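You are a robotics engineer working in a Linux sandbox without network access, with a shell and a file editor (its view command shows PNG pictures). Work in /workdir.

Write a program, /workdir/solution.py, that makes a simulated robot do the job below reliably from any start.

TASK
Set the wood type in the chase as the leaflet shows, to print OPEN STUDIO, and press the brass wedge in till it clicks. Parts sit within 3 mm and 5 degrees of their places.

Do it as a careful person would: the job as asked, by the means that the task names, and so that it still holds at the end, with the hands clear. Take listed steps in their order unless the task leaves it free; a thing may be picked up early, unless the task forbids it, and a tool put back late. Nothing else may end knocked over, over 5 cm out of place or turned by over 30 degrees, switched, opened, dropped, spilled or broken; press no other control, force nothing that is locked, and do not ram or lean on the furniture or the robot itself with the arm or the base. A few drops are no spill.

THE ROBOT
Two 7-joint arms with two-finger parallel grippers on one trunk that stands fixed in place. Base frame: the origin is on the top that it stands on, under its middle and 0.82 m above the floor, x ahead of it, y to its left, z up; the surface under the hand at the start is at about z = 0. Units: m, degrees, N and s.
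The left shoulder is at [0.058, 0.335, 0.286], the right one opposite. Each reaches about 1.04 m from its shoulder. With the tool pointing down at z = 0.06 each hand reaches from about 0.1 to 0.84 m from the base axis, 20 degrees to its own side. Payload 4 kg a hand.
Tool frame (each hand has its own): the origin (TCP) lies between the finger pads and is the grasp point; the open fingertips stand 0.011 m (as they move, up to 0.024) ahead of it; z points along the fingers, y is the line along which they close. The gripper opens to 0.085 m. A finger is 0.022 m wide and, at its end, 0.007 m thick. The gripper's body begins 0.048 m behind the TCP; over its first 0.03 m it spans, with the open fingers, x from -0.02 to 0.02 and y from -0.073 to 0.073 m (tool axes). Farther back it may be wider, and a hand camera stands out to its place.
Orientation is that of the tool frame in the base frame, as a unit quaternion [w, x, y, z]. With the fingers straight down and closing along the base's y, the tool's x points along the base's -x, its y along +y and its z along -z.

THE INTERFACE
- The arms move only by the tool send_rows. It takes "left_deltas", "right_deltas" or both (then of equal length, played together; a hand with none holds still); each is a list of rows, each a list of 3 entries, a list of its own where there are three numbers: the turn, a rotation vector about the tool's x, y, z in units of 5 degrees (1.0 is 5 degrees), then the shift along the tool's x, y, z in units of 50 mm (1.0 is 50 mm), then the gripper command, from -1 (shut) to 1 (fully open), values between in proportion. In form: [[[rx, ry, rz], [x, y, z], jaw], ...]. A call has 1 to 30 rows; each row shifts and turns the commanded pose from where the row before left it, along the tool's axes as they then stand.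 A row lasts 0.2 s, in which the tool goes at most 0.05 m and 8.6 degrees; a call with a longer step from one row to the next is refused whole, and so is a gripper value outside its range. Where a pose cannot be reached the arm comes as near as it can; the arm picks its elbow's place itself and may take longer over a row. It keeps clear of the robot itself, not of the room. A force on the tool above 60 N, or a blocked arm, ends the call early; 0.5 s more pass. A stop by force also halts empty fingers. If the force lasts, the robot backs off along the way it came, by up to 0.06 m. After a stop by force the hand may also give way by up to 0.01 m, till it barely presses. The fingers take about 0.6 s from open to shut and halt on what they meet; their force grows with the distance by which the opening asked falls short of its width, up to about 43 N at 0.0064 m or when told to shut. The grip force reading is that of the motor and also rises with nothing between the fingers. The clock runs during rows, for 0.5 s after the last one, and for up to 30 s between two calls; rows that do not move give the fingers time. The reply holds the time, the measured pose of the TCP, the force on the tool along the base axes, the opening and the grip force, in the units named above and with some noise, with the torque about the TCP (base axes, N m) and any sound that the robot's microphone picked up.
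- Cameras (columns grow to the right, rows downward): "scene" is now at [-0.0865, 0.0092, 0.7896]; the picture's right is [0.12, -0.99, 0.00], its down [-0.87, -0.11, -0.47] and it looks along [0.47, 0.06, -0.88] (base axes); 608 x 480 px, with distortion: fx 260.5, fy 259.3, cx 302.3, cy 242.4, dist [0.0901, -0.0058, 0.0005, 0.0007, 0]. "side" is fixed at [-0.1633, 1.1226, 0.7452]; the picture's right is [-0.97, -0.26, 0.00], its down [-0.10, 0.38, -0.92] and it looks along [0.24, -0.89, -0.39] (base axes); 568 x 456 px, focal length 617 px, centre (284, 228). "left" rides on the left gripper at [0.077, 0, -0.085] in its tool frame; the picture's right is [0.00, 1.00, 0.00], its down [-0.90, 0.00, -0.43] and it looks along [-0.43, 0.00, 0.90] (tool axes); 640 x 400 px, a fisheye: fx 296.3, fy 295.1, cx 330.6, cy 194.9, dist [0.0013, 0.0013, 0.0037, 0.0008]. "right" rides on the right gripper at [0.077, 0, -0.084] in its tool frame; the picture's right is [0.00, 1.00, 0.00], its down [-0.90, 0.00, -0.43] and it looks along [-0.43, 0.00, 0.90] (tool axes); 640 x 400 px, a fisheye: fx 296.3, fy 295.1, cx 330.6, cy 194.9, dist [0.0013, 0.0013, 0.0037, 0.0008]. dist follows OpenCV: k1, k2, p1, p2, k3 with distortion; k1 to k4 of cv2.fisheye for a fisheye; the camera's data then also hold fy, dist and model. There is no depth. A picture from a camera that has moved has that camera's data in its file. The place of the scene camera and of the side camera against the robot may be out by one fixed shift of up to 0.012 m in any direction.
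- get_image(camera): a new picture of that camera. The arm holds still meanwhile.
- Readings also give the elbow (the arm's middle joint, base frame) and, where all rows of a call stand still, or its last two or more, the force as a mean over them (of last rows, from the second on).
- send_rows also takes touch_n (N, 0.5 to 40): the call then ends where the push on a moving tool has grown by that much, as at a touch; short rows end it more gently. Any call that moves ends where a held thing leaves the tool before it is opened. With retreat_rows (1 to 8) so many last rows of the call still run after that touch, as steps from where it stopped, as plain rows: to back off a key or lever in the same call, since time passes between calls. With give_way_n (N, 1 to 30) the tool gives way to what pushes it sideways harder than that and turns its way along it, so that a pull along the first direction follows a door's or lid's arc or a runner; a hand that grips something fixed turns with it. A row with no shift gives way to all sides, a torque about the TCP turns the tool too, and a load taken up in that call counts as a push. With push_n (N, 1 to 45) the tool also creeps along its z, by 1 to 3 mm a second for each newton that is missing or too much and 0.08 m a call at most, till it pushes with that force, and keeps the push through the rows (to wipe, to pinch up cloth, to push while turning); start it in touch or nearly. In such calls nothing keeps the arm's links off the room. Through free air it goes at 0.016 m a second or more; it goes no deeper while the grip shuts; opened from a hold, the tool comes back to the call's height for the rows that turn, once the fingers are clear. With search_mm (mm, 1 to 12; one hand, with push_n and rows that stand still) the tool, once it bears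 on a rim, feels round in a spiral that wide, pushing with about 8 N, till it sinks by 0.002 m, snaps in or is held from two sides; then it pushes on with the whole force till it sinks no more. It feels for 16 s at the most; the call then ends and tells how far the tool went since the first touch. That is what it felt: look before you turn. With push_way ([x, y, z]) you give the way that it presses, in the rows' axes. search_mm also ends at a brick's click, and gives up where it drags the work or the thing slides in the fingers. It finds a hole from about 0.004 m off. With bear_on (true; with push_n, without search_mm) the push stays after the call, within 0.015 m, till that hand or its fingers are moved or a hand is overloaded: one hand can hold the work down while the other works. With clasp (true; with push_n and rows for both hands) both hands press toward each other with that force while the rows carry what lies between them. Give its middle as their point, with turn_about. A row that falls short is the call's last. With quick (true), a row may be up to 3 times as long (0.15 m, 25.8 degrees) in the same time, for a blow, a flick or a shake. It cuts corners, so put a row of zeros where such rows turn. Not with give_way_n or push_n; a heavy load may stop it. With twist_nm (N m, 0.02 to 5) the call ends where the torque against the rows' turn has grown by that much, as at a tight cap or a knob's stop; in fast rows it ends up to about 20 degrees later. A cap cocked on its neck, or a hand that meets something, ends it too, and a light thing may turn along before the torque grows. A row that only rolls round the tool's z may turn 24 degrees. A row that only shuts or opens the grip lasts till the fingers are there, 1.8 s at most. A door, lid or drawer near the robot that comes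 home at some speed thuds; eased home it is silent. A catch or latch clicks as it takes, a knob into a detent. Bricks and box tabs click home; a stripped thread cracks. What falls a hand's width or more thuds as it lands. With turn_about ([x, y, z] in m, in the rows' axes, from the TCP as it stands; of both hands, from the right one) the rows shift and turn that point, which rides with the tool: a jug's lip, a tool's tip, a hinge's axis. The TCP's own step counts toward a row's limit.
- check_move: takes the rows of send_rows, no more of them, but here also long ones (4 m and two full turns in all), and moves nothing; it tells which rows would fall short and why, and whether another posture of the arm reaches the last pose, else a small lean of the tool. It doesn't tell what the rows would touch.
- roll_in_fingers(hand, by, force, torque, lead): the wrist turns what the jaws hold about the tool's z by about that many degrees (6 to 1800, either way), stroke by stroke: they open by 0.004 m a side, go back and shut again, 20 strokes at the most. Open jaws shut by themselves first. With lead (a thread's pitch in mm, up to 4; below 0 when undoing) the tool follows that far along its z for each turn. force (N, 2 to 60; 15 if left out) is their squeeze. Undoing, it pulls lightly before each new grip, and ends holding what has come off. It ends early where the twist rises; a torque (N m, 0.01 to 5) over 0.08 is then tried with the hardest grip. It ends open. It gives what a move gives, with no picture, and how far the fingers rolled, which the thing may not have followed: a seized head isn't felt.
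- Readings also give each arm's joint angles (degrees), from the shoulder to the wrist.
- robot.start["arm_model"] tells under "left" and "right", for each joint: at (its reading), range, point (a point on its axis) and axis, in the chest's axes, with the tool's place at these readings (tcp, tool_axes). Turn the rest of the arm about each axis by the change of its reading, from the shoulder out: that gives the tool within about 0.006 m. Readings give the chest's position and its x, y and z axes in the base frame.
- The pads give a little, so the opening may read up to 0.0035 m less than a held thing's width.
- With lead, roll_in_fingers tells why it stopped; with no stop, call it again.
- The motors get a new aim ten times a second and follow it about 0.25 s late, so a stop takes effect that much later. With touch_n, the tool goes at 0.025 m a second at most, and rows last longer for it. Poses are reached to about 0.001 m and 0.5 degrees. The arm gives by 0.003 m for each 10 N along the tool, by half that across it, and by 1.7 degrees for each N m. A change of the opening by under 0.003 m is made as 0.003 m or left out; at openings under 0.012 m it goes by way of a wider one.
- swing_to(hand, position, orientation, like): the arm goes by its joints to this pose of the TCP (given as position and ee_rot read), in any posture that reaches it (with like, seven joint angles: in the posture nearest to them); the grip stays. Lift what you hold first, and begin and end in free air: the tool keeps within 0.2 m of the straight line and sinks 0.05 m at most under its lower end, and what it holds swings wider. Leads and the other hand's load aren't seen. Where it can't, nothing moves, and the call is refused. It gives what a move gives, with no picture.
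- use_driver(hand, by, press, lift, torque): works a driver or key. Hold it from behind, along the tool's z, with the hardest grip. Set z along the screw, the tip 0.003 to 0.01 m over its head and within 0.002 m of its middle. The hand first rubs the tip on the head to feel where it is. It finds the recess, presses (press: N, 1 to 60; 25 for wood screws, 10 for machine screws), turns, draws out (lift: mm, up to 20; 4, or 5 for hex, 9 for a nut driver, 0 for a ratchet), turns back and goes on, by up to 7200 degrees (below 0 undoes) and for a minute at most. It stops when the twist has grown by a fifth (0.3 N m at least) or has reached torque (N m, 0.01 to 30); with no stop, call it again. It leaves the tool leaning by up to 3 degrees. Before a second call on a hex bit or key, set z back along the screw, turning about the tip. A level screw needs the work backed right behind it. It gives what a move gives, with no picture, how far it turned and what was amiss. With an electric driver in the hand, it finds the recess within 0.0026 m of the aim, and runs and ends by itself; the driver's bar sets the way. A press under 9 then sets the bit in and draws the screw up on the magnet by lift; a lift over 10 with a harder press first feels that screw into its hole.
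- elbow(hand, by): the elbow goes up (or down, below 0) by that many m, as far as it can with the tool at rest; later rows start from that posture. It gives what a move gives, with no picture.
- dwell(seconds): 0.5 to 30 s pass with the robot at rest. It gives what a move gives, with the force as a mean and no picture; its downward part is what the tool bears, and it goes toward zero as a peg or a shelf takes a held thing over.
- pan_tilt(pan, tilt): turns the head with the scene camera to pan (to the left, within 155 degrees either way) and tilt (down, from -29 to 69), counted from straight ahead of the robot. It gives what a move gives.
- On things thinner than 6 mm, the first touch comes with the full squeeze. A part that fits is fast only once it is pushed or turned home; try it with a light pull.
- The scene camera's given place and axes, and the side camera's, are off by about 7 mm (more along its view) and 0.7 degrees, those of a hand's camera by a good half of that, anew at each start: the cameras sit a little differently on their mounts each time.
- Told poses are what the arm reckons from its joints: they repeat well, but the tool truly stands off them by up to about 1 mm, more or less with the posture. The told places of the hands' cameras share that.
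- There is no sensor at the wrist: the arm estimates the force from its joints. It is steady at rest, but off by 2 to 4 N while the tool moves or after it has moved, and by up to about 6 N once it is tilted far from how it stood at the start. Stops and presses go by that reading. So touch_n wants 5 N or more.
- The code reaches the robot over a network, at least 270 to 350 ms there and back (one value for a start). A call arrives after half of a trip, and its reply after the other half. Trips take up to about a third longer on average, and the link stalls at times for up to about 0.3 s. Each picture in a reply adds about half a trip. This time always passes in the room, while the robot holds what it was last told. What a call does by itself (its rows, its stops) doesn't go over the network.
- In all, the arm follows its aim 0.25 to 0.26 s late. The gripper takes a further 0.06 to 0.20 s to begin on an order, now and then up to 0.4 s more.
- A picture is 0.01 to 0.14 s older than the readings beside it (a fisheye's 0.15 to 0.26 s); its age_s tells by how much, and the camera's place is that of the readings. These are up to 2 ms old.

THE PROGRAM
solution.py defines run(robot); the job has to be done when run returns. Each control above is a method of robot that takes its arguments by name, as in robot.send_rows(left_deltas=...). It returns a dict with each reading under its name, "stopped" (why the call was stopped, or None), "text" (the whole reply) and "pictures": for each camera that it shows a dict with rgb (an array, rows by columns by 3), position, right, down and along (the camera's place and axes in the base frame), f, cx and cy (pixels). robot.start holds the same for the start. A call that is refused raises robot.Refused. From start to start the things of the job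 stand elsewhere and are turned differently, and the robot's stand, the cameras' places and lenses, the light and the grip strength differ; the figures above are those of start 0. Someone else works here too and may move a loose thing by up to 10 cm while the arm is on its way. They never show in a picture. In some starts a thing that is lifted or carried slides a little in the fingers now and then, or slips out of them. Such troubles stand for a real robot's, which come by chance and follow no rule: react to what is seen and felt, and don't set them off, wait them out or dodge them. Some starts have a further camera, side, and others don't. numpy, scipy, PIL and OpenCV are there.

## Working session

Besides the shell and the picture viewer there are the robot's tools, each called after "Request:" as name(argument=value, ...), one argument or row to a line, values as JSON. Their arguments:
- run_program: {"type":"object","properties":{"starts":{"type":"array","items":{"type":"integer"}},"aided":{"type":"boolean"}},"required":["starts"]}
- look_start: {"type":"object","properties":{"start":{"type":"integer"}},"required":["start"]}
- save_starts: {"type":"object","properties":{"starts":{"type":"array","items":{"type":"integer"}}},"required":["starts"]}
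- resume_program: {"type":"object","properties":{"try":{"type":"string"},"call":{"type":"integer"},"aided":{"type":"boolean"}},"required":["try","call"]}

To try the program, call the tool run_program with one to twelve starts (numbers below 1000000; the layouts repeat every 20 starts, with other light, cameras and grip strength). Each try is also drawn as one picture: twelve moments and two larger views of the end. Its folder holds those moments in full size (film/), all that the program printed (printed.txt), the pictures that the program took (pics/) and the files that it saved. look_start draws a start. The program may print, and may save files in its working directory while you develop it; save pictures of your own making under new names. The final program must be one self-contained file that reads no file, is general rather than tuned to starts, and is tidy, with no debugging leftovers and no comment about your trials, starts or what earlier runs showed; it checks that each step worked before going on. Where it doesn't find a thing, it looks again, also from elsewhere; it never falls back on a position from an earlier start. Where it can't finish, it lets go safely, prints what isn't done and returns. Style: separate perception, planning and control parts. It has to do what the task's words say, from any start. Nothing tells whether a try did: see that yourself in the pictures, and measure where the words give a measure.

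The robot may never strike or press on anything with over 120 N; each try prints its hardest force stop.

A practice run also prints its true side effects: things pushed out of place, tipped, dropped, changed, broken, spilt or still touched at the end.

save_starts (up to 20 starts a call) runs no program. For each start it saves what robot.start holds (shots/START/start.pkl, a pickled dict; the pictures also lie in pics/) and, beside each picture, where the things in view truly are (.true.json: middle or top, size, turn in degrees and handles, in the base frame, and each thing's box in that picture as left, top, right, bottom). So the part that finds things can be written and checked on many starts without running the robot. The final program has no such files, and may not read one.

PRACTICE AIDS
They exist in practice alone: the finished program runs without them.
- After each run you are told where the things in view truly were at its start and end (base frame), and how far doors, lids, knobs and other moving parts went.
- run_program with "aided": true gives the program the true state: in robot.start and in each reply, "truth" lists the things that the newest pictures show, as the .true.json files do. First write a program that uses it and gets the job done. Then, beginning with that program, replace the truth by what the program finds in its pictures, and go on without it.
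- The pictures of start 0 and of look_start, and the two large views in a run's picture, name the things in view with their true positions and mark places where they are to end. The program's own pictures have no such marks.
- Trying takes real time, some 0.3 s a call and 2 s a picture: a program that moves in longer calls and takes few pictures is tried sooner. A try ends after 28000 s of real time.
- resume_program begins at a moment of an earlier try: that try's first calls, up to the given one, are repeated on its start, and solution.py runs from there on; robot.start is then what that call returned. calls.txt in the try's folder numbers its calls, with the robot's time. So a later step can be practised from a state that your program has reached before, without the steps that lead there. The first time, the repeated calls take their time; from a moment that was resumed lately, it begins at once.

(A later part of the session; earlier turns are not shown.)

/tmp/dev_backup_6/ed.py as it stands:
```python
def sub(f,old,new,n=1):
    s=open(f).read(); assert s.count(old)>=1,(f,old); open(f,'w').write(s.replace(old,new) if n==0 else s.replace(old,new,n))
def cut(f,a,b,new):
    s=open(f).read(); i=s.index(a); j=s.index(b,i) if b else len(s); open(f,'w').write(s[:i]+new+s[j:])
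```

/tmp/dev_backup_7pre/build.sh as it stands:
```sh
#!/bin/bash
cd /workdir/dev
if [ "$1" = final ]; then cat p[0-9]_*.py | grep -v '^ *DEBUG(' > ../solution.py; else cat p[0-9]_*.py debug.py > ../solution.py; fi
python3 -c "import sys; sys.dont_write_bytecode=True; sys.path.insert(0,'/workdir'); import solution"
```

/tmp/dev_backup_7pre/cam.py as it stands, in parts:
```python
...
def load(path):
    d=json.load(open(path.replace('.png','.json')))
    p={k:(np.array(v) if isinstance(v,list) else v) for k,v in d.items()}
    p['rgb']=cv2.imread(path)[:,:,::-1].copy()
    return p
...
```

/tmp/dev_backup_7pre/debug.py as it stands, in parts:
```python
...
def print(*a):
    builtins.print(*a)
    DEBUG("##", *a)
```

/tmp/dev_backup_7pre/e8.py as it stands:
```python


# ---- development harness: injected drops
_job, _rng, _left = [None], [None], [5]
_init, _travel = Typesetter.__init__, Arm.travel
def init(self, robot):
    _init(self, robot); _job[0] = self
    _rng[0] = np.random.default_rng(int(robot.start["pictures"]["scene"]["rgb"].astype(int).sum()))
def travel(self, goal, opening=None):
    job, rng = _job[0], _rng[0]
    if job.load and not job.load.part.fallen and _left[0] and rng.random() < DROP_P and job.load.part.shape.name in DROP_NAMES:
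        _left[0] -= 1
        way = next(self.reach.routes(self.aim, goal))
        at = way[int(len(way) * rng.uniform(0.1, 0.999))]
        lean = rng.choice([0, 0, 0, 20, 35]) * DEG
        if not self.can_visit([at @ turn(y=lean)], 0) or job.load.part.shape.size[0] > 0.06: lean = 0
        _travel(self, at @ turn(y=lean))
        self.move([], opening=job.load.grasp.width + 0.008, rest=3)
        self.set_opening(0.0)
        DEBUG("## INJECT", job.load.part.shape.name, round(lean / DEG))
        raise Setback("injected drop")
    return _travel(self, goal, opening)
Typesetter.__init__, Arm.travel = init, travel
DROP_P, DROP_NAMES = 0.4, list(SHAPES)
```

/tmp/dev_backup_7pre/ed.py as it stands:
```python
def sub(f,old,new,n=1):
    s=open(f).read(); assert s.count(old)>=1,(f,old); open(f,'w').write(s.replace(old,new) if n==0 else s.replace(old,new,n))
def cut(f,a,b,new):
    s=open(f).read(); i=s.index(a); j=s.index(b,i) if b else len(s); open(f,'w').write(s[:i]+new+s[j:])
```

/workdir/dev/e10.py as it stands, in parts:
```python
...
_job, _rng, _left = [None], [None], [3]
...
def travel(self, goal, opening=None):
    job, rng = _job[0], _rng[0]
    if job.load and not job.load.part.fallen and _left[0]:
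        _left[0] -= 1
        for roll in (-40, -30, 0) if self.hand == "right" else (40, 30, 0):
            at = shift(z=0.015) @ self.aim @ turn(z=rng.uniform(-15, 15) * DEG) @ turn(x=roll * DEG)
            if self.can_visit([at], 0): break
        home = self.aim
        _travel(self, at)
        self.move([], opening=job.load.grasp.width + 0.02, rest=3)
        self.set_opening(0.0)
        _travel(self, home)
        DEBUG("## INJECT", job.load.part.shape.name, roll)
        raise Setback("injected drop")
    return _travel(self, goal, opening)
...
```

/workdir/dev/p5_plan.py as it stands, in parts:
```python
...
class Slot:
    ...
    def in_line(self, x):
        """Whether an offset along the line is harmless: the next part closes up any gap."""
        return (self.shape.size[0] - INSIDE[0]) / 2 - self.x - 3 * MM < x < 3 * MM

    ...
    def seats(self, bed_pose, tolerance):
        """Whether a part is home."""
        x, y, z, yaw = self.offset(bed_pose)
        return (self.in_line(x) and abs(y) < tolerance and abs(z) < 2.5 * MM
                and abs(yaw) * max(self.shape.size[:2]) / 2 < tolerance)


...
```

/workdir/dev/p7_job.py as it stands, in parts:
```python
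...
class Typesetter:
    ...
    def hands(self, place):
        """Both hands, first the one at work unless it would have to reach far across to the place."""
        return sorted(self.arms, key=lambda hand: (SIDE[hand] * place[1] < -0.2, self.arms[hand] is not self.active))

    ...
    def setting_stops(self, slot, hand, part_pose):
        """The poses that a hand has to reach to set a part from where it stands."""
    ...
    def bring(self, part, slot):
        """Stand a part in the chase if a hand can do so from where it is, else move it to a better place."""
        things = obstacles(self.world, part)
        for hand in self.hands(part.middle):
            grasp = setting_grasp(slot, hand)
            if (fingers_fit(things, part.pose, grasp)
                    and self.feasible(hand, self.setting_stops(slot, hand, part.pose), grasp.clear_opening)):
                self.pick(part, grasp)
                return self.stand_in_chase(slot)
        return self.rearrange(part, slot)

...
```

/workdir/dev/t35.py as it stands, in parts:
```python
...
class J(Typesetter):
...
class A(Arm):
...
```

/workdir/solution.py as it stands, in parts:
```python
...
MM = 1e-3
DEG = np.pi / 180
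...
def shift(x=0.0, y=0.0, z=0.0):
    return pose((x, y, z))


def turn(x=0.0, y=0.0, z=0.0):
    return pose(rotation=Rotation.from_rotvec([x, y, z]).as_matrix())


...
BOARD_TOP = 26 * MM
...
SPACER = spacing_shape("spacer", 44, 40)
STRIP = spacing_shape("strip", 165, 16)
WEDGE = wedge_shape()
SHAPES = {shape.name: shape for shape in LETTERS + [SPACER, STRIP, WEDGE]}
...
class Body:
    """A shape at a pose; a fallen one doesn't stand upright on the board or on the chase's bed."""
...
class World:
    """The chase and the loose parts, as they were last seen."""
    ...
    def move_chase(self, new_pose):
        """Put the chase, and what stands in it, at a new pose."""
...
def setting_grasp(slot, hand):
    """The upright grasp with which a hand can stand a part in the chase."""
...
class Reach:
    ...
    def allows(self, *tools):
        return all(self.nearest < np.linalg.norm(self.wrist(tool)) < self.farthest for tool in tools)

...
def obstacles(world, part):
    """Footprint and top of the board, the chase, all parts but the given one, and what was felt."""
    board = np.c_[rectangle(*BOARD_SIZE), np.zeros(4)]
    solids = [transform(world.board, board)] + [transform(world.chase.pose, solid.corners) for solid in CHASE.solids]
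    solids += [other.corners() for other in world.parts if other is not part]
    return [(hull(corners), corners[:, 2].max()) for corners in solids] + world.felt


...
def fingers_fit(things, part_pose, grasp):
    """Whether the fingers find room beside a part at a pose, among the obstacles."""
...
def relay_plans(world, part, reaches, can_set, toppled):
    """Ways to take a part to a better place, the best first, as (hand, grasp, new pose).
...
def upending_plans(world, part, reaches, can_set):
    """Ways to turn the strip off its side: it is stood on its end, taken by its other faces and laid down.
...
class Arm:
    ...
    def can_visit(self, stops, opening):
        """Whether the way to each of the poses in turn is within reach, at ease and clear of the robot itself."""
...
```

```bash
cd /workdir/dev; python3 -B - <<'EOF'
from ed import *
sub('e10.py','(-40, -30, 0) if self.hand == "right" else (40, 30, 0)','(50, 40, 0) if self.hand == "right" else (-50, -40, 0)')
sub('e10.py','at = shift(z=0.015) @ self.aim','at = shift(*spot, 0.015) @ self.aim')
sub('e10.py','''        _left[0] -= 1
''','''        _left[0] -= 1
        spot = (goal - self.aim)[:2, 3] * rng.choice([0, 0.3, 0.6, 0.9]) + [rng.uniform(0, 0.04), 0]
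''')
EOF
cat p[0-9]_*.py debug.py e10.py > ../solution.py
```

```text
(no output)
```

Request:
run_program(
  starts=[3,9,1,5],
  aided=true,
)

```text
start 3: the program ran to its end; ended at 629 s after 320 calls; force stops 0; side effects: none; picture: runs/035_start3/film.png
truly, at the start (base frame, m): type chase middle [0.298, -0.072, 0.034], turned -87.0 degrees; letter o block middle [0.288, 0.148, 0.038], turned -87.0 degrees; letter p block middle [0.354, 0.281, 0.038], turned -87.0 degrees; letter e block middle [0.219, 0.08, 0.038], turned -87.0 degrees; letter n block middle [0.285, 0.213, 0.038], turned -87.0 degrees; letter s block middle [0.211, 0.275, 0.038], turned -87.0 degrees; letter t block middle [0.363, 0.086, 0.038], turned -87.0 degrees; letter u block middle [0.357, 0.216, 0.038], turned -87.0 degrees; letter d block middle [0.213, 0.21, 0.038], turned -87.0 degrees; letter i block middle [0.291, 0.083, 0.038], turned -87.0 degrees; letter o block middle [0.216, 0.145, 0.038], turned -87.0 degrees; end spacer middle [0.376, -0.243, 0.036], turned -87.0 degrees; spacing strip middle [0.304, -0.332, 0.036], turned -87.0 degrees; locking wedge middle [0.239, -0.334, 0.037], turned -87.0 degrees; type setting leaflet middle [0.542, -0.21, 0.143], turned -85.0 degrees; filbert brush middle [0.648, 0.203, 0.144], turned 126.0 degrees
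truly, at the end (base frame, m): type chase middle [0.298, -0.072, 0.034], turned -87.0 degrees; letter o block middle [0.288, 0.148, 0.038], turned -87.0 degrees; letter p block middle [0.354, 0.281, 0.038], turned -87.0 degrees; letter e block middle [0.219, 0.08, 0.038], turned -87.0 degrees; letter n block middle [0.285, 0.213, 0.038], turned -87.0 degrees; letter s block middle [0.211, 0.275, 0.038], turned -87.0 degrees; letter t block middle [0.363, 0.086, 0.038], turned -87.0 degrees; letter u block middle [0.357, 0.216, 0.038], turned -87.0 degrees; letter d block middle [0.213, 0.21, 0.038], turned -87.0 degrees; letter i block middle [0.291, 0.083, 0.038], turned -87.0 degrees; letter o block middle [0.216, 0.145, 0.038], turned -87.0 degrees; end spacer middle [0.376, -0.243, 0.036], turned -87.0 degrees; spacing strip middle [0.308, -0.071, 0.04], turned 92.0 degrees; locking wedge middle [0.239, -0.334, 0.037], turned -87.0 degrees; sponge middle [0.273, -0.525, 0.018]; paint tube middle [0.238, 0.442, 0.011], turned 91.0 degrees
another try: injected drop
strip has slipped out of the fingers
moving strip to a better place
another try: injected drop
strip has slipped out of the fingers
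strip lies tilted by 20 degrees
moving strip to a better place
another try: the left arm stopped on its way: it fell short
strip lies tilted by 20 degrees
moving strip to a better place
another try: injected drop
strip has slipped out of the fingers
strip lies tilted by 8 degrees
moving strip to a better place
strip is set
not done, because harness ends here; still to be set: wedge

start 9: the program ran to its end; ended at 202 s after 119 calls; force stops 0; side effects: none; picture: runs/035_start9/film.png
truly, at the start (base frame, m): type chase middle [0.252, 0.097, 0.034], turned -92.0 degrees; letter o block middle [0.259, 0.317, 0.038], turned -92.0 degrees; letter p block middle [0.336, 0.444, 0.038], turned -92.0 degrees; letter e block middle [0.185, 0.254, 0.038], turned -92.0 degrees; letter n block middle [0.261, 0.382, 0.038], turned -92.0 degrees; letter s block middle [0.192, 0.449, 0.038], turned -92.0 degrees; letter t block middle [0.329, 0.249, 0.038], turned -92.0 degrees; letter u block middle [0.333, 0.379, 0.038], turned -92.0 degrees; letter d block middle [0.189, 0.384, 0.038], turned -92.0 degrees; letter i block middle [0.257, 0.252, 0.038], turned -92.0 degrees; letter o block middle [0.187, 0.319, 0.038], turned -92.0 degrees; end spacer middle [0.316, -0.08, 0.036], turned -92.0 degrees; spacing strip middle [0.238, -0.163, 0.036], turned -92.0 degrees; locking wedge middle [0.173, -0.161, 0.037], turned -92.0 degrees; type setting leaflet middle [0.489, -0.073, 0.143], turned -95.0 degrees; filbert brush middle [0.598, 0.353, 0.144], turned 126.0 degrees
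truly, at the end (base frame, m): type chase middle [0.252, 0.097, 0.034], turned -92.0 degrees; letter o block middle [0.259, 0.317, 0.038], turned -92.0 degrees; letter p block middle [0.336, 0.444, 0.038], turned -92.0 degrees; letter e block middle [0.185, 0.254, 0.038], turned -92.0 degrees; letter n block middle [0.261, 0.382, 0.038], turned -92.0 degrees; letter s block middle [0.192, 0.449, 0.038], turned -92.0 degrees; letter t block middle [0.329, 0.249, 0.038], turned -92.0 degrees; letter u block middle [0.333, 0.379, 0.038], turned -92.0 degrees; letter d block middle [0.189, 0.384, 0.038], turned -92.0 degrees; letter i block middle [0.257, 0.252, 0.038], turned -92.0 degrees; letter o block middle [0.187, 0.319, 0.038], turned -92.0 degrees; end spacer middle [0.316, -0.08, 0.036], turned -92.0 degrees; spacing strip middle [0.263, 0.096, 0.04], turned -92.0 degrees; locking wedge middle [0.173, -0.161, 0.037], turned -92.0 degrees; paint tube middle [0.188, 0.592, 0.011], turned 91.0 degrees; paint tube middle [0.236, 0.592, 0.011], turned 91.0 degrees
truly, parts that move: hair dryer power switch turns from 0 (shut) to 50 (open) degrees: -0 at the start, -0 to -0 on the way, -0 at the end
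another try: the right arm stopped on its way: it fell short
another try: the right arm stopped on its way: stopped in row 3 (right hand): the arm was blocked (forearm on something outside); the commanded pose is now the measured one
another try: the right arm stopped on its way: stopped in row 3 (right hand): the arm was blocked (forearm on something outside); the commanded pose is now the measured one
strip is set
not done, because harness ends here; still to be set: wedge

start 1: the program ran to its end; ended at 226 s after 119 calls; force stops 0; side effects: none; picture: runs/035_start1/film.png
truly, at the start (base frame, m): type chase middle [0.292, 0.147, 0.034], turned -89.0 degrees; letter o block middle [0.288, 0.367, 0.038], turned -89.0 degrees; letter p block middle [0.358, 0.498, 0.038], turned -89.0 degrees; letter e block middle [0.217, 0.301, 0.038], turned -89.0 degrees; letter n block middle [0.287, 0.432, 0.038], turned -89.0 degrees; letter s block middle [0.214, 0.496, 0.038], turned -89.0 degrees; letter t block middle [0.361, 0.303, 0.038], turned -89.0 degrees; letter u block middle [0.359, 0.433, 0.038], turned -89.0 degrees; letter d block middle [0.215, 0.431, 0.038], turned -89.0 degrees; letter i block middle [0.289, 0.302, 0.038], turned -89.0 degrees; letter o block middle [0.216, 0.366, 0.038], turned -89.0 degrees; end spacer middle [0.365, -0.027, 0.036], turned -89.0 degrees; spacing strip middle [0.291, -0.113, 0.036], turned -89.0 degrees; locking wedge middle [0.226, -0.114, 0.037], turned -89.0 degrees; type setting leaflet middle [0.518, 0.001, 0.143], turned -84.0 degrees; type board middle [0.292, 0.147, 0.013], turned -89.0 degrees
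truly, at the end (base frame, m): type chase middle [0.292, 0.147, 0.034], turned -89.0 degrees; letter o block middle [0.288, 0.367, 0.038], turned -89.0 degrees; letter p block middle [0.358, 0.498, 0.038], turned -89.0 degrees; letter e block middle [0.217, 0.301, 0.038], turned -89.0 degrees; letter n block middle [0.287, 0.432, 0.038], turned -89.0 degrees; letter s block middle [0.214, 0.496, 0.038], turned -89.0 degrees; letter t block middle [0.361, 0.303, 0.038], turned -89.0 degrees; letter u block middle [0.359, 0.433, 0.038], turned -89.0 degrees; letter d block middle [0.215, 0.431, 0.038], turned -89.0 degrees; letter i block middle [0.289, 0.302, 0.038], turned -89.0 degrees; letter o block middle [0.216, 0.366, 0.038], turned -89.0 degrees; end spacer middle [0.365, -0.027, 0.036], turned -89.0 degrees; spacing strip middle [0.303, 0.148, 0.04], turned -89.0 degrees; locking wedge middle [0.226, -0.114, 0.037], turned -89.0 degrees; tube cap middle [0.238, 0.571, 0.021], turned 91.0 degrees; paint tube middle [0.238, 0.642, 0.011], turned 91.0 degrees
truly, parts that move: hair dryer power switch turns from 0 (shut) to 50 (open) degrees: -0 at the start, -0 to -0 on the way, -0 at the end
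another try: the right arm stopped on its way: it fell short
another try: the right arm stopped on its way: stopped in row 3 (right hand): the arm was blocked (forearm on something outside); the commanded pose is now the measured one
another try: the right arm stopped on its way: stopped in row 3 (right hand): the arm was blocked (forearm on something outside); the commanded pose is now the measured one
strip has slipped out of the fingers
strip is set
not done, because harness ends here; still to be set: wedge

start 5: the program ran to its end; ended at 544 s after 363 calls; force stops 0; side effects: none; picture: runs/035_start5/film.png
truly, at the start (base frame, m): type chase middle [0.28, 0.088, 0.034], turned -92.0 degrees; letter o block middle [0.287, 0.308, 0.038], turned -92.0 degrees; letter p block middle [0.363, 0.435, 0.038], turned -92.0 degrees; letter e block middle [0.213, 0.245, 0.038], turned -92.0 degrees; letter n block middle [0.289, 0.373, 0.038], turned -92.0 degrees; letter s block middle [0.219, 0.44, 0.038], turned -92.0 degrees; letter t block middle [0.357, 0.24, 0.038], turned -92.0 degrees; letter u block middle [0.361, 0.37, 0.038], turned -92.0 degrees; letter d block middle [0.217, 0.375, 0.038], turned -92.0 degrees; letter i block middle [0.285, 0.243, 0.038], turned -92.0 degrees; letter o block middle [0.215, 0.31, 0.038], turned -92.0 degrees; end spacer middle [0.344, -0.089, 0.036], turned -92.0 degrees; spacing strip middle [0.266, -0.172, 0.036], turned -92.0 degrees; locking wedge middle [0.201, -0.17, 0.037], turned -92.0 degrees; type setting leaflet middle [0.534, -0.006, 0.143], turned -91.0 degrees; type board middle [0.28, 0.088, 0.013], turned -92.0 degrees
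truly, at the end (base frame, m): type chase middle [0.28, 0.088, 0.034], turned -92.0 degrees; letter o block middle [0.287, 0.308, 0.038], turned -92.0 degrees; letter p block middle [0.363, 0.435, 0.038], turned -92.0 degrees; letter e block middle [0.213, 0.245, 0.038], turned -92.0 degrees; letter n block middle [0.289, 0.373, 0.038], turned -92.0 degrees; letter s block middle [0.219, 0.44, 0.038], turned -92.0 degrees; letter t block middle [0.357, 0.24, 0.038], turned -92.0 degrees; letter u block middle [0.361, 0.37, 0.038], turned -92.0 degrees; letter d block middle [0.217, 0.375, 0.038], turned -92.0 degrees; letter i block middle [0.285, 0.243, 0.038], turned -92.0 degrees; letter o block middle [0.215, 0.31, 0.038], turned -92.0 degrees; end spacer middle [0.344, -0.089, 0.036], turned -92.0 degrees; spacing strip middle [0.292, 0.087, 0.04], turned -92.0 degrees; locking wedge middle [0.201, -0.17, 0.037], turned -92.0 degrees; paint tube middle [0.238, 0.592, 0.011], turned 91.0 degrees; tube cap middle [0.238, 0.521, 0.021], turned 91.0 degrees
truly, parts that move: hair dryer power switch turns from 0 (shut) to 50 (open) degrees: -0 at the start, -0 to -0 on the way, -0 at the end
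another try: injected drop
strip has slipped out of the fingers
moving strip to a better place
another try: the right arm stopped on its way: it fell short
another try: the right arm stopped on its way: it fell short
moving strip to a better place
not done, because strip would not go into its place; still to be set: strip, wedge
```

```bash
cd /workdir/runs; grep -n "^##\|leant\|^inspect\|^plan" 035_start5/debug.txt | cut -c1-200 | awk 'NR<=60' | sed 's/hardest press.*//' ; echo; n=$(grep -n "left arm stopped" 035_start3/debug.txt | head -1 | cut -d: -f1); sed -n "$((n-9)),$((n+1))p" 035_start3/debug.txt | cut -c1-230
```

```text
108:## INJECT strip 50
109:## another try: injected drop
111:## strip has slipped out of the fingers
129:plan right 0.29953899141101537 [0. 0.] [-0.  0.] 0 [ 293. -130.   26.]
131:## moving strip to a better place
141:move 179.9 r [322.3, -84.1, 127.9] e[6.2, 2.6, 7.9] F[0.1, -1.1, 2.5] w16.0   {'the right forearm leant on something, up to 41 N': '', '
142:move 181.4 r [322.1, -84.1, 127.7] e[6.0, 2.6, 7.7] F[0.0, -1.2, 2.4] w16.0   {'the right forearm leant on something, up to 41 N': '', '
143:## another try: the right arm stopped on its way: it fell short
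144:move 182.4 r [322.1, -84.0, 127.7] e[0.0, 0.1, 0.0] F[0.0, -1.2, 2.3] w16.0   {'the right forearm leant on something, up to 40 N': '', '
148:move 185.0 r [335.6, -86.5, 134.9] e[-4.7, -2.4, -7.8] F[0.0, -1.2, 1.3] w16.0   {'the right forearm leant on something, up to 40 N': '', '
149:move 186.4 r [335.6, -86.5, 134.9] e[-4.7, -2.4, -7.8] F[0.0, -1.1, 1.4] w16.0   {'the right forearm leant on something, up to 5 N': '', '
150:## another try: the right arm stopped on its way: it fell short
151:move 187.4 r [335.6, -86.4, 134.9] e[0.0, 0.1, 0.0] F[0.1, -1.0, 1.2] w16.0   {'the right forearm leant on something, up to 5 N': '', '
152:move 190.0 r [223.3, -55.1, 135.5] e[-0.8, -0.1, 0.6] F[0.6, -0.4, -0.4] w16.0   {'the right forearm leant on something, up to 5 N': '', '
175:plan right 0.35556296348386157 [0. 0.] [-0.  0.] 0 [ 293. -130.   26.]
177:## moving strip to a better place
219:inspect strip [-0.0 -5.7 -0.6] yaw 0.10 tilt 0.1
228:inspect strip [-1.6 12.2 -0.4] yaw -0.25 tilt 0.0
235:inspect strip [-1.7 12.2 -0.8] yaw -0.23 tilt 0.0
245:inspect strip [-1.7 12.2 -0.5] yaw -0.23 tilt 0.0
252:inspect strip [-1.7 12.2 -0.8] yaw -0.24 tilt 0.0
262:inspect strip [-1.6 12.2 -0.4] yaw -0.26 tilt 0.0
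269:inspect strip [-1.6 12.2 -0.8] yaw -0.22 tilt 0.0
279:inspect strip [-1.7 12.3 -0.4] yaw -0.21 tilt 0.0
286:inspect strip [-1.6 12.2 -0.7] yaw -0.24 tilt 0.0
296:inspect strip [-1.7 12.3 -0.4] yaw -0.21 tilt 0.0
302:inspect strip [-1.6 12.2 -0.7] yaw -0.25 tilt 0.0
312:inspect strip [-1.7 12.3 -0.5] yaw -0.21 tilt 0.0
318:inspect strip [-1.7 12.2 -0.9] yaw -0.24 tilt 0.0
328:inspect strip [-1.7 12.3 -0.4] yaw -0.24 tilt 0.0
335:inspect strip [-1.7 12.3 -0.7] yaw -0.23 tilt 0.0
345:inspect strip [-1.7 12.3 -0.5] yaw -0.21 tilt 0.0
352:inspect strip [-1.7 12.2 -0.8] yaw -0.24 tilt 0.0
362:inspect strip [-1.7 12.3 -0.5] yaw -0.24 tilt 0.0
369:inspect strip [-1.7 12.2 -0.9] yaw -0.23 tilt 0.0
379:inspect strip [-1.7 12.4 -0.5] yaw -0.14 tilt 0.0
386:inspect strip [-1.7 12.4 -0.8] yaw -0.14 tilt 0.0
396:inspect strip [-1.7 12.4 -0.5] yaw -0.11 tilt 0.0
402:inspect strip [-1.6 12.4 -0.9] yaw -0.14 tilt 0.0
412:inspect strip [-1.7 12.4 -0.4] yaw -0.14 tilt 0.0
419:inspect strip [-1.7 12.4 -0.7] yaw -0.12 tilt 0.0
428:inspect strip [-1.6 12.4 -0.5] yaw -0.11 tilt 0.0
434:inspect strip [-1.7 12.4 -0.8] yaw -0.16 tilt 0.0
443:inspect strip [-1.7 12.5 -0.5] yaw -0.13 tilt 0.0
449:inspect strip [-1.6 12.4 -0.9] yaw -0.14 tilt 0.0
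458:inspect strip [-1.7 12.4 -0.5] yaw -0.15 tilt 0.0
465:inspect strip [-1.7 12.5 -0.8] yaw -0.14 tilt 0.0
475:inspect strip [-1.7 12.4 -0.5] yaw -0.16 tilt 0.0
481:inspect strip [-1.7 12.4 -0.8] yaw -0.14 tilt 0.0
491:inspect strip [-1.6 12.4 -0.4] yaw -0.14 tilt 0.0
497:inspect strip [-1.7 12.4 -0.8] yaw -0.12 tilt 0.0
507:inspect strip [-1.6 12.4 -0.4] yaw -0.16 tilt 0.0
514:inspect strip [-1.7 12.4 -0.8] yaw -0.12 tilt 0.0
523:inspect strip [-1.8 12.4 -0.5] yaw -0.12 tilt 0.0
530:inspect strip [-1.7 12.4 -0.8] yaw -0.11 tilt 0.0
539:inspect strip [-1.6 12.4 -0.5] yaw -0.10 tilt 0.0
545:inspect strip [-1.6 12.4 -0.9] yaw -0.14 tilt 0.0
555:inspect strip [-1.7 12.4 -0.5] yaw -0.14 tilt 0.0
562:inspect strip [-1.7 12.4 -0.9] yaw -0.14 tilt 0.0
572:inspect strip [-1.7 12.4 -0.5] yaw -0.14 tilt 0.0

move 270.0 l [200.3, 403.9, 184.2] e[0.6, -1.0, -0.4] F[-0.2, 1.4, -1.1] w64.4 elbow -0.064   J[-95, 54, -123, 139, 41, 80, 56] E[0.01, 0.66, 0.54]
move 271.3 l [220.8, 332.8, 179.5] e[0.1, -0.5, 0.2] F[-0.7, 0.2, -0.7] w64.4    J[-79, 44, -118, 140, 38, 68, 49] E[0.1, 0.62, 0.59]
move 273.0 l [221.2, 333.1, 179.4] e[0.5, -0.2, 0.1] F[-0.4, 1.2, -1.1] w64.4 elbow -0.056   J[-71, 54, -122, 140, 42, 77, 37] E[0.15, 0.65, 0.54]
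move 274.5 l [217.9, 261.5, 173.7] e[0.2, -0.2, -0.4] F[-0.2, 0.7, -0.5] w64.4    J[-55, 45, -116, 140, 41, 66, 31] E[0.22, 0.58, 0.59]
move 276.1 l [218.1, 260.8, 173.9] e[0.4, -0.9, -0.2] F[-0.4, -0.3, -0.9] w64.4 elbow -0.057   J[-47, 55, -121, 140, 44, 75, 18] E[0.28, 0.59, 0.53]
move 278.4 l [199.7, 153.6, 165.5] e[0.2, -0.7, -0.7] F[0.7, 0.5, -1.5] w64.4    J[-21, 47, -106, 136, 48, 64, 12] E[0.34, 0.45, 0.58]
move 279.8 l [199.4, 154.9, 165.9] e[-0.1, 0.6, -0.3] F[0.1, 0.4, -0.9] w64.4 elbow -0.022   J[-20, 49, -108, 136, 49, 66, 9] E[0.35, 0.45, 0.57]
move 283.6 l [198.3, -314.3, 131.3] e[-0.7, 68.5, 4.3] F[-0.1, -0.2, -0.6] w64.4    J[50, 72, -80, 56, 63, 82, 57] E[0.33, 0.03, 0.42]
move 285.0 l [198.8, -314.2, 131.7] e[-0.2, 68.6, 4.7] F[-0.4, 0.4, -0.9] w64.4    J[50, 72, -80, 56, 63, 82, 57] E[0.33, 0.03, 0.42]
## another try: the left arm stopped on its way: it fell short
move 286.1 l [198.8, -314.2, 131.7] e[0.0, 0.0, 0.0] F[-0.4, 0.4, -0.9] w64.4    J[50, 72, -80, 56, 63, 82, 57] E[0.33, 0.03, 0.42]
```

```bash
cd /workdir/dev; python3 -B - <<'EOF'
from ed import *
sub('p5_plan.py','''        return (self.in_line(x) and abs(y) < tolerance and abs(z) < 2.5 * MM''','''        return (self.in_line(x) and -tolerance < y < 2.5 * MM and abs(z) < 2.5 * MM''')
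sub('e10.py','''        for roll in (50, 40, 0) if self.hand == "right" else (-50, -40, 0):
            at = shift(*spot, 0.015) @ self.aim @ turn(z=rng.uniform(-15, 15) * DEG) @ turn(x=roll * DEG)
            if self.can_visit([at], 0): break
''','''        for roll in (-55, -45, 55, 45, 0):
            at = shift(*spot, 0.015) @ self.aim @ turn(z=rng.uniform(-15, 15) * DEG) @ turn(x=roll * DEG)
            if at[0, 2] > -0.01 and self.can_visit([at], 0): break
        else: at = self.aim
''')
sub('e10.py','[rng.uniform(0, 0.04), 0]','[rng.uniform(0, 0.03), 0]')
sub('e10.py','[0, 0.3, 0.6, 0.9]','[0, 0.2, 0.4]')
EOF
cat p[0-9]_*.py debug.py e10.py > ../solution.py
```

```text
(no output)
```

Request:
run_program(
  starts=[9,1,17,0],
  aided=true,
)

```text
start 9: the program ran to its end; ended at 291 s after 146 calls; force stops 0; side effects: none; picture: runs/036_start9/film.png
truly, at the start (base frame, m): type chase middle [0.252, 0.097, 0.034], turned -92.0 degrees; letter o block middle [0.259, 0.317, 0.038], turned -92.0 degrees; letter p block middle [0.336, 0.444, 0.038], turned -92.0 degrees; letter e block middle [0.185, 0.254, 0.038], turned -92.0 degrees; letter n block middle [0.261, 0.382, 0.038], turned -92.0 degrees; letter s block middle [0.192, 0.449, 0.038], turned -92.0 degrees; letter t block middle [0.329, 0.249, 0.038], turned -92.0 degrees; letter u block middle [0.333, 0.379, 0.038], turned -92.0 degrees; letter d block middle [0.189, 0.384, 0.038], turned -92.0 degrees; letter i block middle [0.257, 0.252, 0.038], turned -92.0 degrees; letter o block middle [0.187, 0.319, 0.038], turned -92.0 degrees; end spacer middle [0.316, -0.08, 0.036], turned -92.0 degrees; spacing strip middle [0.238, -0.163, 0.036], turned -92.0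 degrees; locking wedge middle [0.173, -0.161, 0.037], turned -92.0 degrees; type setting leaflet middle [0.489, -0.073, 0.143], turned -95.0 degrees; filbert brush middle [0.598, 0.353, 0.144], turned 126.0 degrees
truly, at the end (base frame, m): type chase middle [0.252, 0.097, 0.034], turned -92.0 degrees; letter o block middle [0.259, 0.317, 0.038], turned -92.0 degrees; letter p block middle [0.336, 0.444, 0.038], turned -92.0 degrees; letter e block middle [0.185, 0.254, 0.038], turned -92.0 degrees; letter n block middle [0.261, 0.382, 0.038], turned -92.0 degrees; letter s block middle [0.192, 0.449, 0.038], turned -92.0 degrees; letter t block middle [0.329, 0.249, 0.038], turned -92.0 degrees; letter u block middle [0.333, 0.379, 0.038], turned -92.0 degrees; letter d block middle [0.189, 0.384, 0.038], turned -92.0 degrees; letter i block middle [0.257, 0.252, 0.038], turned -92.0 degrees; letter o block middle [0.187, 0.319, 0.038], turned -92.0 degrees; end spacer middle [0.317, -0.079, 0.036], turned -92.0 degrees; spacing strip middle [0.377, -0.12, 0.008], turned -97.0 degrees; locking wedge middle [0.173, -0.161, 0.037], turned -92.0 degrees; paint tube middle [0.188, 0.592, 0.011], turned 91.0 degrees; paint tube middle [0.236, 0.592, 0.011], turned 91.0 degrees
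truly, parts that move: hair dryer power switch turns from 0 (shut) to 50 (open) degrees: -0 at the start, -0 to -0 on the way, -0 at the end
another try: injected drop
strip has slipped out of the fingers
another try: injected drop
strip has slipped out of the fingers
another try: injected drop
strip has slipped out of the fingers
strip lies tilted by 90 degrees
not done, because strip can't be taken up as it lies; still to be set: strip, wedge

start 1: the program ran to its end; ended at 832 s after 436 calls; force stops 0; side effects: none; picture: runs/036_start1/film.png
truly, at the start (base frame, m): type chase middle [0.292, 0.147, 0.034], turned -89.0 degrees; letter o block middle [0.288, 0.367, 0.038], turned -89.0 degrees; letter p block middle [0.358, 0.498, 0.038], turned -89.0 degrees; letter e block middle [0.217, 0.301, 0.038], turned -89.0 degrees; letter n block middle [0.287, 0.432, 0.038], turned -89.0 degrees; letter s block middle [0.214, 0.496, 0.038], turned -89.0 degrees; letter t block middle [0.361, 0.303, 0.038], turned -89.0 degrees; letter u block middle [0.359, 0.433, 0.038], turned -89.0 degrees; letter d block middle [0.215, 0.431, 0.038], turned -89.0 degrees; letter i block middle [0.289, 0.302, 0.038], turned -89.0 degrees; letter o block middle [0.216, 0.366, 0.038], turned -89.0 degrees; end spacer middle [0.365, -0.027, 0.036], turned -89.0 degrees; spacing strip middle [0.291, -0.113, 0.036], turned -89.0 degrees; locking wedge middle [0.226, -0.114, 0.037], turned -89.0 degrees; type setting leaflet middle [0.518, 0.001, 0.143], turned -84.0 degrees; type board middle [0.292, 0.147, 0.013], turned -89.0 degrees
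truly, at the end (base frame, m): type chase middle [0.292, 0.147, 0.034], turned -89.0 degrees; letter o block middle [0.288, 0.367, 0.038], turned -89.0 degrees; letter p block middle [0.358, 0.498, 0.038], turned -89.0 degrees; letter e block middle [0.217, 0.301, 0.038], turned -89.0 degrees; letter n block middle [0.287, 0.432, 0.038], turned -89.0 degrees; letter s block middle [0.214, 0.496, 0.038], turned -89.0 degrees; letter t block middle [0.361, 0.303, 0.038], turned -89.0 degrees; letter u block middle [0.359, 0.433, 0.038], turned -89.0 degrees; letter d block middle [0.215, 0.431, 0.038], turned -89.0 degrees; letter i block middle [0.289, 0.302, 0.038], turned -89.0 degrees; letter o block middle [0.216, 0.366, 0.038], turned -89.0 degrees; end spacer middle [0.367, -0.028, 0.036], turned -91.0 degrees; spacing strip middle [0.338, 0.009, 0.044], turned -115.0 degrees; locking wedge middle [0.226, -0.114, 0.037], turned -89.0 degrees; tube cap middle [0.238, 0.571, 0.021], turned 91.0 degrees; paint tube middle [0.238, 0.642, 0.011], turned 91.0 degrees
truly, parts that move: hair dryer power switch turns from 0 (shut) to 50 (open) degrees: -0 at the start, -0 to -0 on the way, -0 at the end
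another try: injected drop
strip has slipped out of the fingers
strip lies tilted by 88 degrees
moving strip to a better place
strip lies tilted by 90 degrees
turning strip off its side
another try: strip slipped in the fingers
strip has slipped out of the fingers
strip lies tilted by 90 degrees
turning strip off its side
another try: injected drop
strip has slipped out of the fingers
strip lies tilted by 90 degrees
moving strip to a better place
strip lies tilted by 90 degrees
turning strip off its side
another try: injected drop
strip has slipped out of the fingers
strip lies tilted by 87 degrees
not done, because strip can't be taken up as it lies; still to be set: strip, wedge

start 17: the program ran to its end; ended at 499 s after 255 calls; force stops 0; side effects: none; picture: runs/036_start17/film.png
truly, at the start (base frame, m): type chase middle [0.31, -0.013, 0.034], turned -91.0 degrees; letter o block middle [0.313, 0.207, 0.038], turned -91.0 degrees; letter p block middle [0.387, 0.337, 0.038], turned -91.0 degrees; letter e block middle [0.24, 0.143, 0.038], turned -91.0 degrees; letter n block middle [0.314, 0.272, 0.038], turned -91.0 degrees; letter s block middle [0.243, 0.338, 0.038], turned -91.0 degrees; letter t block middle [0.384, 0.142, 0.038], turned -91.0 degrees; letter u block middle [0.386, 0.272, 0.038], turned -91.0 degrees; letter d block middle [0.242, 0.273, 0.038], turned -91.0 degrees; letter i block middle [0.312, 0.142, 0.038], turned -91.0 degrees; letter o block middle [0.241, 0.208, 0.038], turned -91.0 degrees; end spacer middle [0.378, -0.188, 0.036], turned -91.0 degrees; spacing strip middle [0.302, -0.272, 0.036], turned -91.0 degrees; locking wedge middle [0.237, -0.272, 0.037], turned -91.0 degrees; filbert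 brush middle [0.648, 0.253, 0.144], turned 126.0 degrees; type setting leaflet middle [0.526, -0.149, 0.143], turned -90.0 degrees
truly, at the end (base frame, m): type chase middle [0.31, -0.013, 0.034], turned -91.0 degrees; letter o block middle [0.313, 0.207, 0.038], turned -91.0 degrees; letter p block middle [0.387, 0.337, 0.038], turned -91.0 degrees; letter e block middle [0.24, 0.143, 0.038], turned -91.0 degrees; letter n block middle [0.314, 0.272, 0.038], turned -91.0 degrees; letter s block middle [0.243, 0.338, 0.038], turned -91.0 degrees; letter t block middle [0.384, 0.142, 0.038], turned -91.0 degrees; letter u block middle [0.386, 0.272, 0.038], turned -91.0 degrees; letter d block middle [0.242, 0.273, 0.038], turned -91.0 degrees; letter i block middle [0.312, 0.142, 0.038], turned -91.0 degrees; letter o block middle [0.241, 0.208, 0.038], turned -91.0 degrees; end spacer middle [0.378, -0.188, 0.036], turned -91.0 degrees; spacing strip middle [0.322, -0.013, 0.04], turned -91.0 degrees; locking wedge middle [0.237, -0.272, 0.037], turned -91.0 degrees; paint tube middle [0.238, 0.492, 0.011], turned 91.0 degrees; sponge middle [0.273, -0.475, 0.018]
another try: injected drop
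strip has slipped out of the fingers
another try: injected drop
strip has slipped out of the fingers
another try: injected drop
strip has slipped out of the fingers
strip lies tilted by 90 degrees
moving strip to a better place
strip lies tilted by 90 degrees
turning strip off its side
strip is set
not done, because harness ends here; still to be set: wedge

start 0: the program ran to its end; ended at 416 s after 229 calls; force stops 0; side effects: none; picture: runs/036_start0/film.png
truly, at the start (base frame, m): type chase middle [0.29, -0.013, 0.034], turned -92.0 degrees; letter o block middle [0.298, 0.207, 0.038], turned -92.0 degrees; letter p block middle [0.375, 0.334, 0.038], turned -92.0 degrees; letter e block middle [0.223, 0.145, 0.038], turned -92.0 degrees; letter n block middle [0.3, 0.272, 0.038], turned -92.0 degrees; letter s block middle [0.231, 0.34, 0.038], turned -92.0 degrees; letter t block middle [0.367, 0.139, 0.038], turned -92.0 degrees; letter u block middle [0.372, 0.269, 0.038], turned -92.0 degrees; letter d block middle [0.228, 0.275, 0.038], turned -92.0 degrees; letter i block middle [0.295, 0.142, 0.038], turned -92.0 degrees; letter o block middle [0.226, 0.21, 0.038], turned -92.0 degrees; end spacer middle [0.353, -0.19, 0.036], turned -92.0 degrees; spacing strip middle [0.275, -0.272, 0.036], turned -92.0 degrees; locking wedge middle [0.21, -0.27, 0.037], turned -92.0 degrees; type setting leaflet middle [0.52, -0.134, 0.143], turned -91.0 degrees; filbert brush middle [0.648, 0.253, 0.144], turned 126.0 degrees
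truly, at the end (base frame, m): type chase middle [0.29, -0.013, 0.034], turned -92.0 degrees; letter o block middle [0.298, 0.207, 0.038], turned -92.0 degrees; letter p block middle [0.375, 0.334, 0.038], turned -92.0 degrees; letter e block middle [0.223, 0.145, 0.038], turned -92.0 degrees; letter n block middle [0.3, 0.272, 0.038], turned -92.0 degrees; letter s block middle [0.231, 0.34, 0.038], turned -92.0 degrees; letter t block middle [0.367, 0.139, 0.038], turned -92.0 degrees; letter u block middle [0.372, 0.269, 0.038], turned -92.0 degrees; letter d block middle [0.228, 0.275, 0.038], turned -92.0 degrees; letter i block middle [0.295, 0.142, 0.038], turned -92.0 degrees; letter o block middle [0.226, 0.21, 0.038], turned -92.0 degrees; end spacer middle [0.353, -0.19, 0.036], turned -92.0 degrees; spacing strip middle [0.301, -0.013, 0.04], turned -92.0 degrees; locking wedge middle [0.21, -0.27, 0.037], turned -92.0 degrees; paint tube middle [0.238, 0.492, 0.011], turned 91.0 degrees; sponge middle [0.273, -0.475, 0.018]
another try: injected drop
strip has slipped out of the fingers
another try: injected drop
strip has slipped out of the fingers
another try: injected drop
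strip has slipped out of the fingers
strip lies tilted by 7 degrees
moving strip to a better place
strip is set
not done, because harness ends here; still to be set: wedge
```

```bash
cd /workdir/runs; tail -45 036_start1/debug.txt | grep -v "^refit\|^hit\|^move\|^check" | cut -c1-150 | head -30; n=$(grep -n "strip slipped in the fingers" 036_start1/debug.txt | head -1 | cut -d: -f1); sed -n "$((n-14)),$((n))p" 036_start1/debug.txt | cut -c1-200; tail -30 036_start9/debug.txt | grep -v "^refit\|^hit\|^move\|^check" | cut -c1-150
```

```text
## strip has slipped out of the fingers
box 3 [338.2  10.4  44.3] 0.53 0.61
relief [(84, 0), (84, 0), (96, 0), (96, 0)]
box 4 [338.6   9.9  43.2] 0.48 0.59
relief [(87, 0), (87, 0), (93, 0), (93, 0)]
## strip lies tilted by 87 degrees
## not done, because strip can't be taken up as it lies; still to be set: strip, wedge
refit wedge [260.0 -68.6 -4.1] yaw 0.42 tilt 0.0 s0.60
refit spacer [175.1 73.0 -4.0] yaw -2.17 tilt 0.0 s0.96
refit wedge [259.8 -68.7 -4.0] yaw 0.36 tilt 0.0 s0.67
box 4 [ 296.6 -101.3   35.5] 0.7 0.71
hit strip [296.3 -101.0 25.9] yaw 91.37 tilt 0.0 s0.92 ncc0.00 r1.00
hit strip [296.3 -101.0 25.9] yaw 91.37 tilt 0.0 s0.92 ncc0.81 r0.92
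check left every row is in reach
move 347.5 l [296.9, -100.9, 105.1] e[0.6, 0.1, 0.1] F[-1.9, -0.8, -0.6] w64.3    J[23, 74, -91, 92, 74, 91, -27] E[0.43, 0.18, 0.41]
hit strip [296.4 -101.1 25.5] yaw -88.66 tilt 0.0 s0.92 ncc0.00 r1.00
hit strip [296.4 -101.1 25.5] yaw 91.34 tilt 0.0 s0.94 ncc0.94 r0.94
move 349.6 l [295.8, -101.3, 80.6] e[-0.6, -0.2, -0.3] F[-0.7, 0.6, 1.8] w30.4    J[23, 76, -89, 94, 76, 88, -28] E[0.44, 0.18, 0.39]
move 351.6 l [296.4, -101.5, 55.1] e[0.0, -0.4, 0.2] F[-0.6, 1.4, 0.6] w30.4 {'touch_n': 7}   J[23, 79, -88, 94, 79, 87, -28] E[0.44, 0.18, 0.38]
move 353.1 l [296.4, -101.5, 54.9] e[0.0, -0.4, 0.0] F[-0.4, 0.9, 0.2] w16.0    J[23, 78, -88, 94, 79, 87, -29] E[0.44, 0.18, 0.38]
move 354.7 l [295.9, -101.0, 105.3] e[-0.5, 0.1, 0.3] F[-0.4, 0.6, -1.6] w0.0  stopped in row 4 (left hand): the held thing left the tool; the commanded pose is now the measured one  J[23, 74, -91, 92
## another try: strip slipped in the fingers
box 3 [ 376.5 -120.     8. ] 0.7 0.69
relief [(90, 0), (90, 0), (90, 0), (90, 0)]
box 4 [ 376.9 -119.5    8. ] 0.74 0.74
relief [(90, 0), (90, 0), (90, 0), (90, 0)]
## strip lies tilted by 90 degrees
## not done, because strip can't be taken up as it lies; still to be set: strip, wedge
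```

View /workdir/runs/036_start1/film.png

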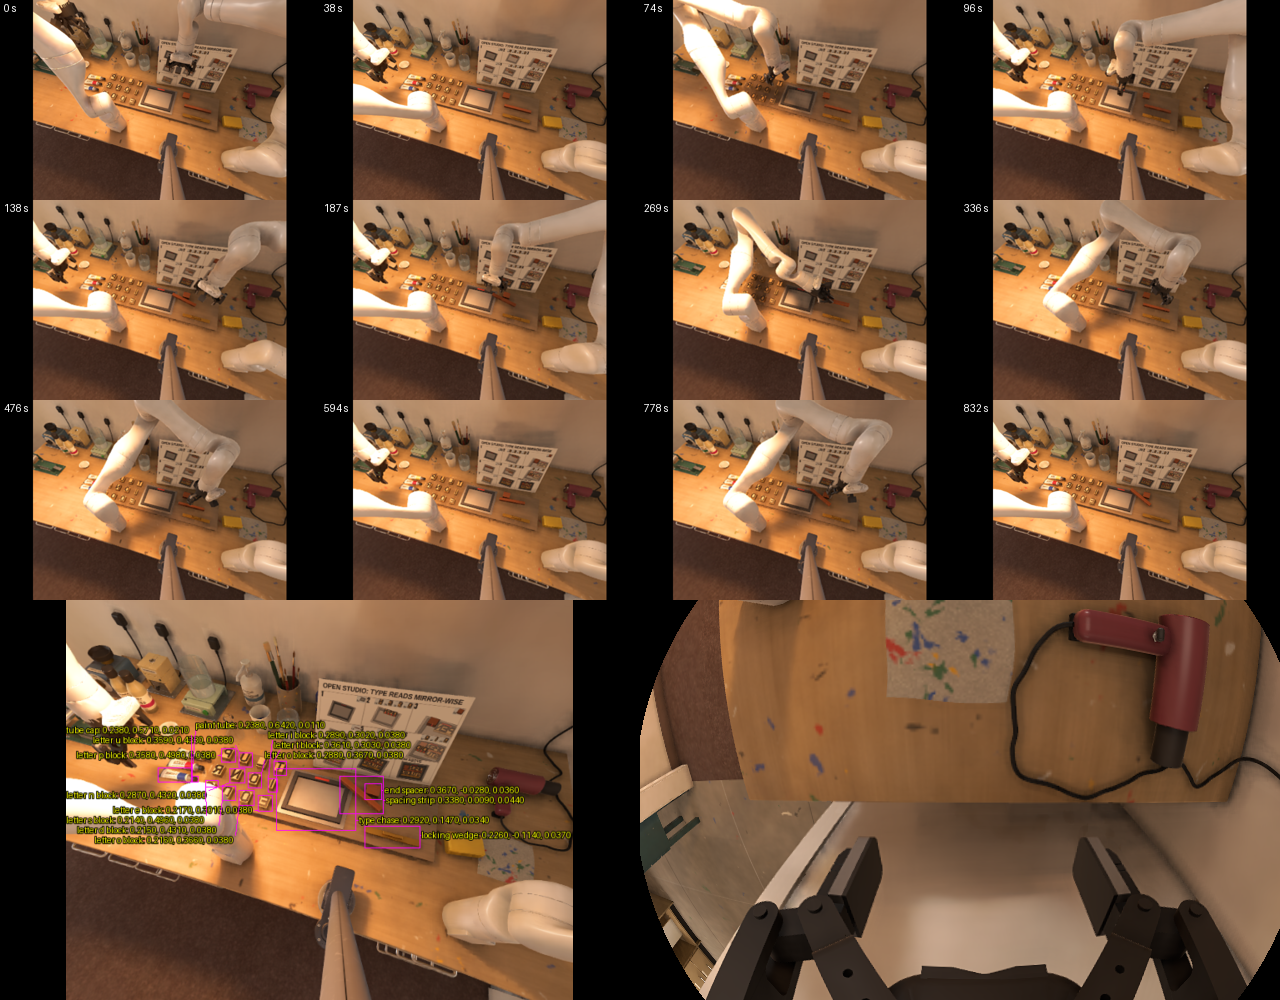

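```bash
cd /workdir/dev; python3 -B - <<'EOF'
from ed import *
sub('p7_job.py','''        things = obstacles(self.world, part)
        for hand in self.hands(part.middle):
            grasp = setting_grasp(slot, hand)
''','''        things, slot.toppled = obstacles(self.world, part), []
        for hand in self.hands(part.middle):
            grasp = setting_grasp(slot, hand)
''')
EOF
./build.sh; cat > t39.py <<'EOF'
from t35 import *
st=pickle.load(open('/workdir/shots/1/start.pkl','rb'))
w=World(); w.move_chase(shift(0.292,0.147,BOARD_TOP)@turn(z=-89*DEG)); w.board=w.chase.pose; j=J(w)
arms={h:A(st,h) for h in ('right','left')}; slot=j.slots[5]
side=turn(x=np.pi/2)@shift(z=-0.0095)
part=Body(STRIP,shift(.3386,.0099,0.0432)@turn(z=-115*DEG)@turn(y=7*DEG)@side,fallen=True); w.parts=[part,Body(WEDGE,shift(.226,-.114,BOARD_TOP)@turn(z=-89*DEG)),Body(SPACER,shift(.367,-.028,BOARD_TOP)@turn(z=-91*DEG))]
w.parts+=[Body(SHAPES['O'],w.board@shift(x,y)) for x in (-.155,-.22,-.285,-.35) for y in (-.07,0,.07)]
th=obstacles(w,part)
can_set=lambda place: any(a.reach.allows(*j.setting_stops(slot,hd,place)) and fingers_fit(th,place,setting_grasp(slot,hd)) for hd,a in arms.items())
R={k:a.reach for k,a in arms.items()}
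print(len(list(upending_plans(w,part,R,can_set))), len(list(relay_plans(w,part,R,can_set,[]))), len(list(relay_plans(w,part,R,can_set,[w.board@shift(0.25,0)@side,w.board@shift(0.25,0)@turn(x=np.pi)@side]))))
EOF
python3 -B t39.py; awk 'length>120 && !/DEBUG\(/' p[0-9]_*.py; cat p[0-9]_*.py debug.py e8.py > ../solution.py; sed -i 's/^DROP_P, DROP_NAMES = .*/DROP_P, DROP_NAMES = 0.3, list(SHAPES)/' ../solution.py
```

```text
0 68 0
```

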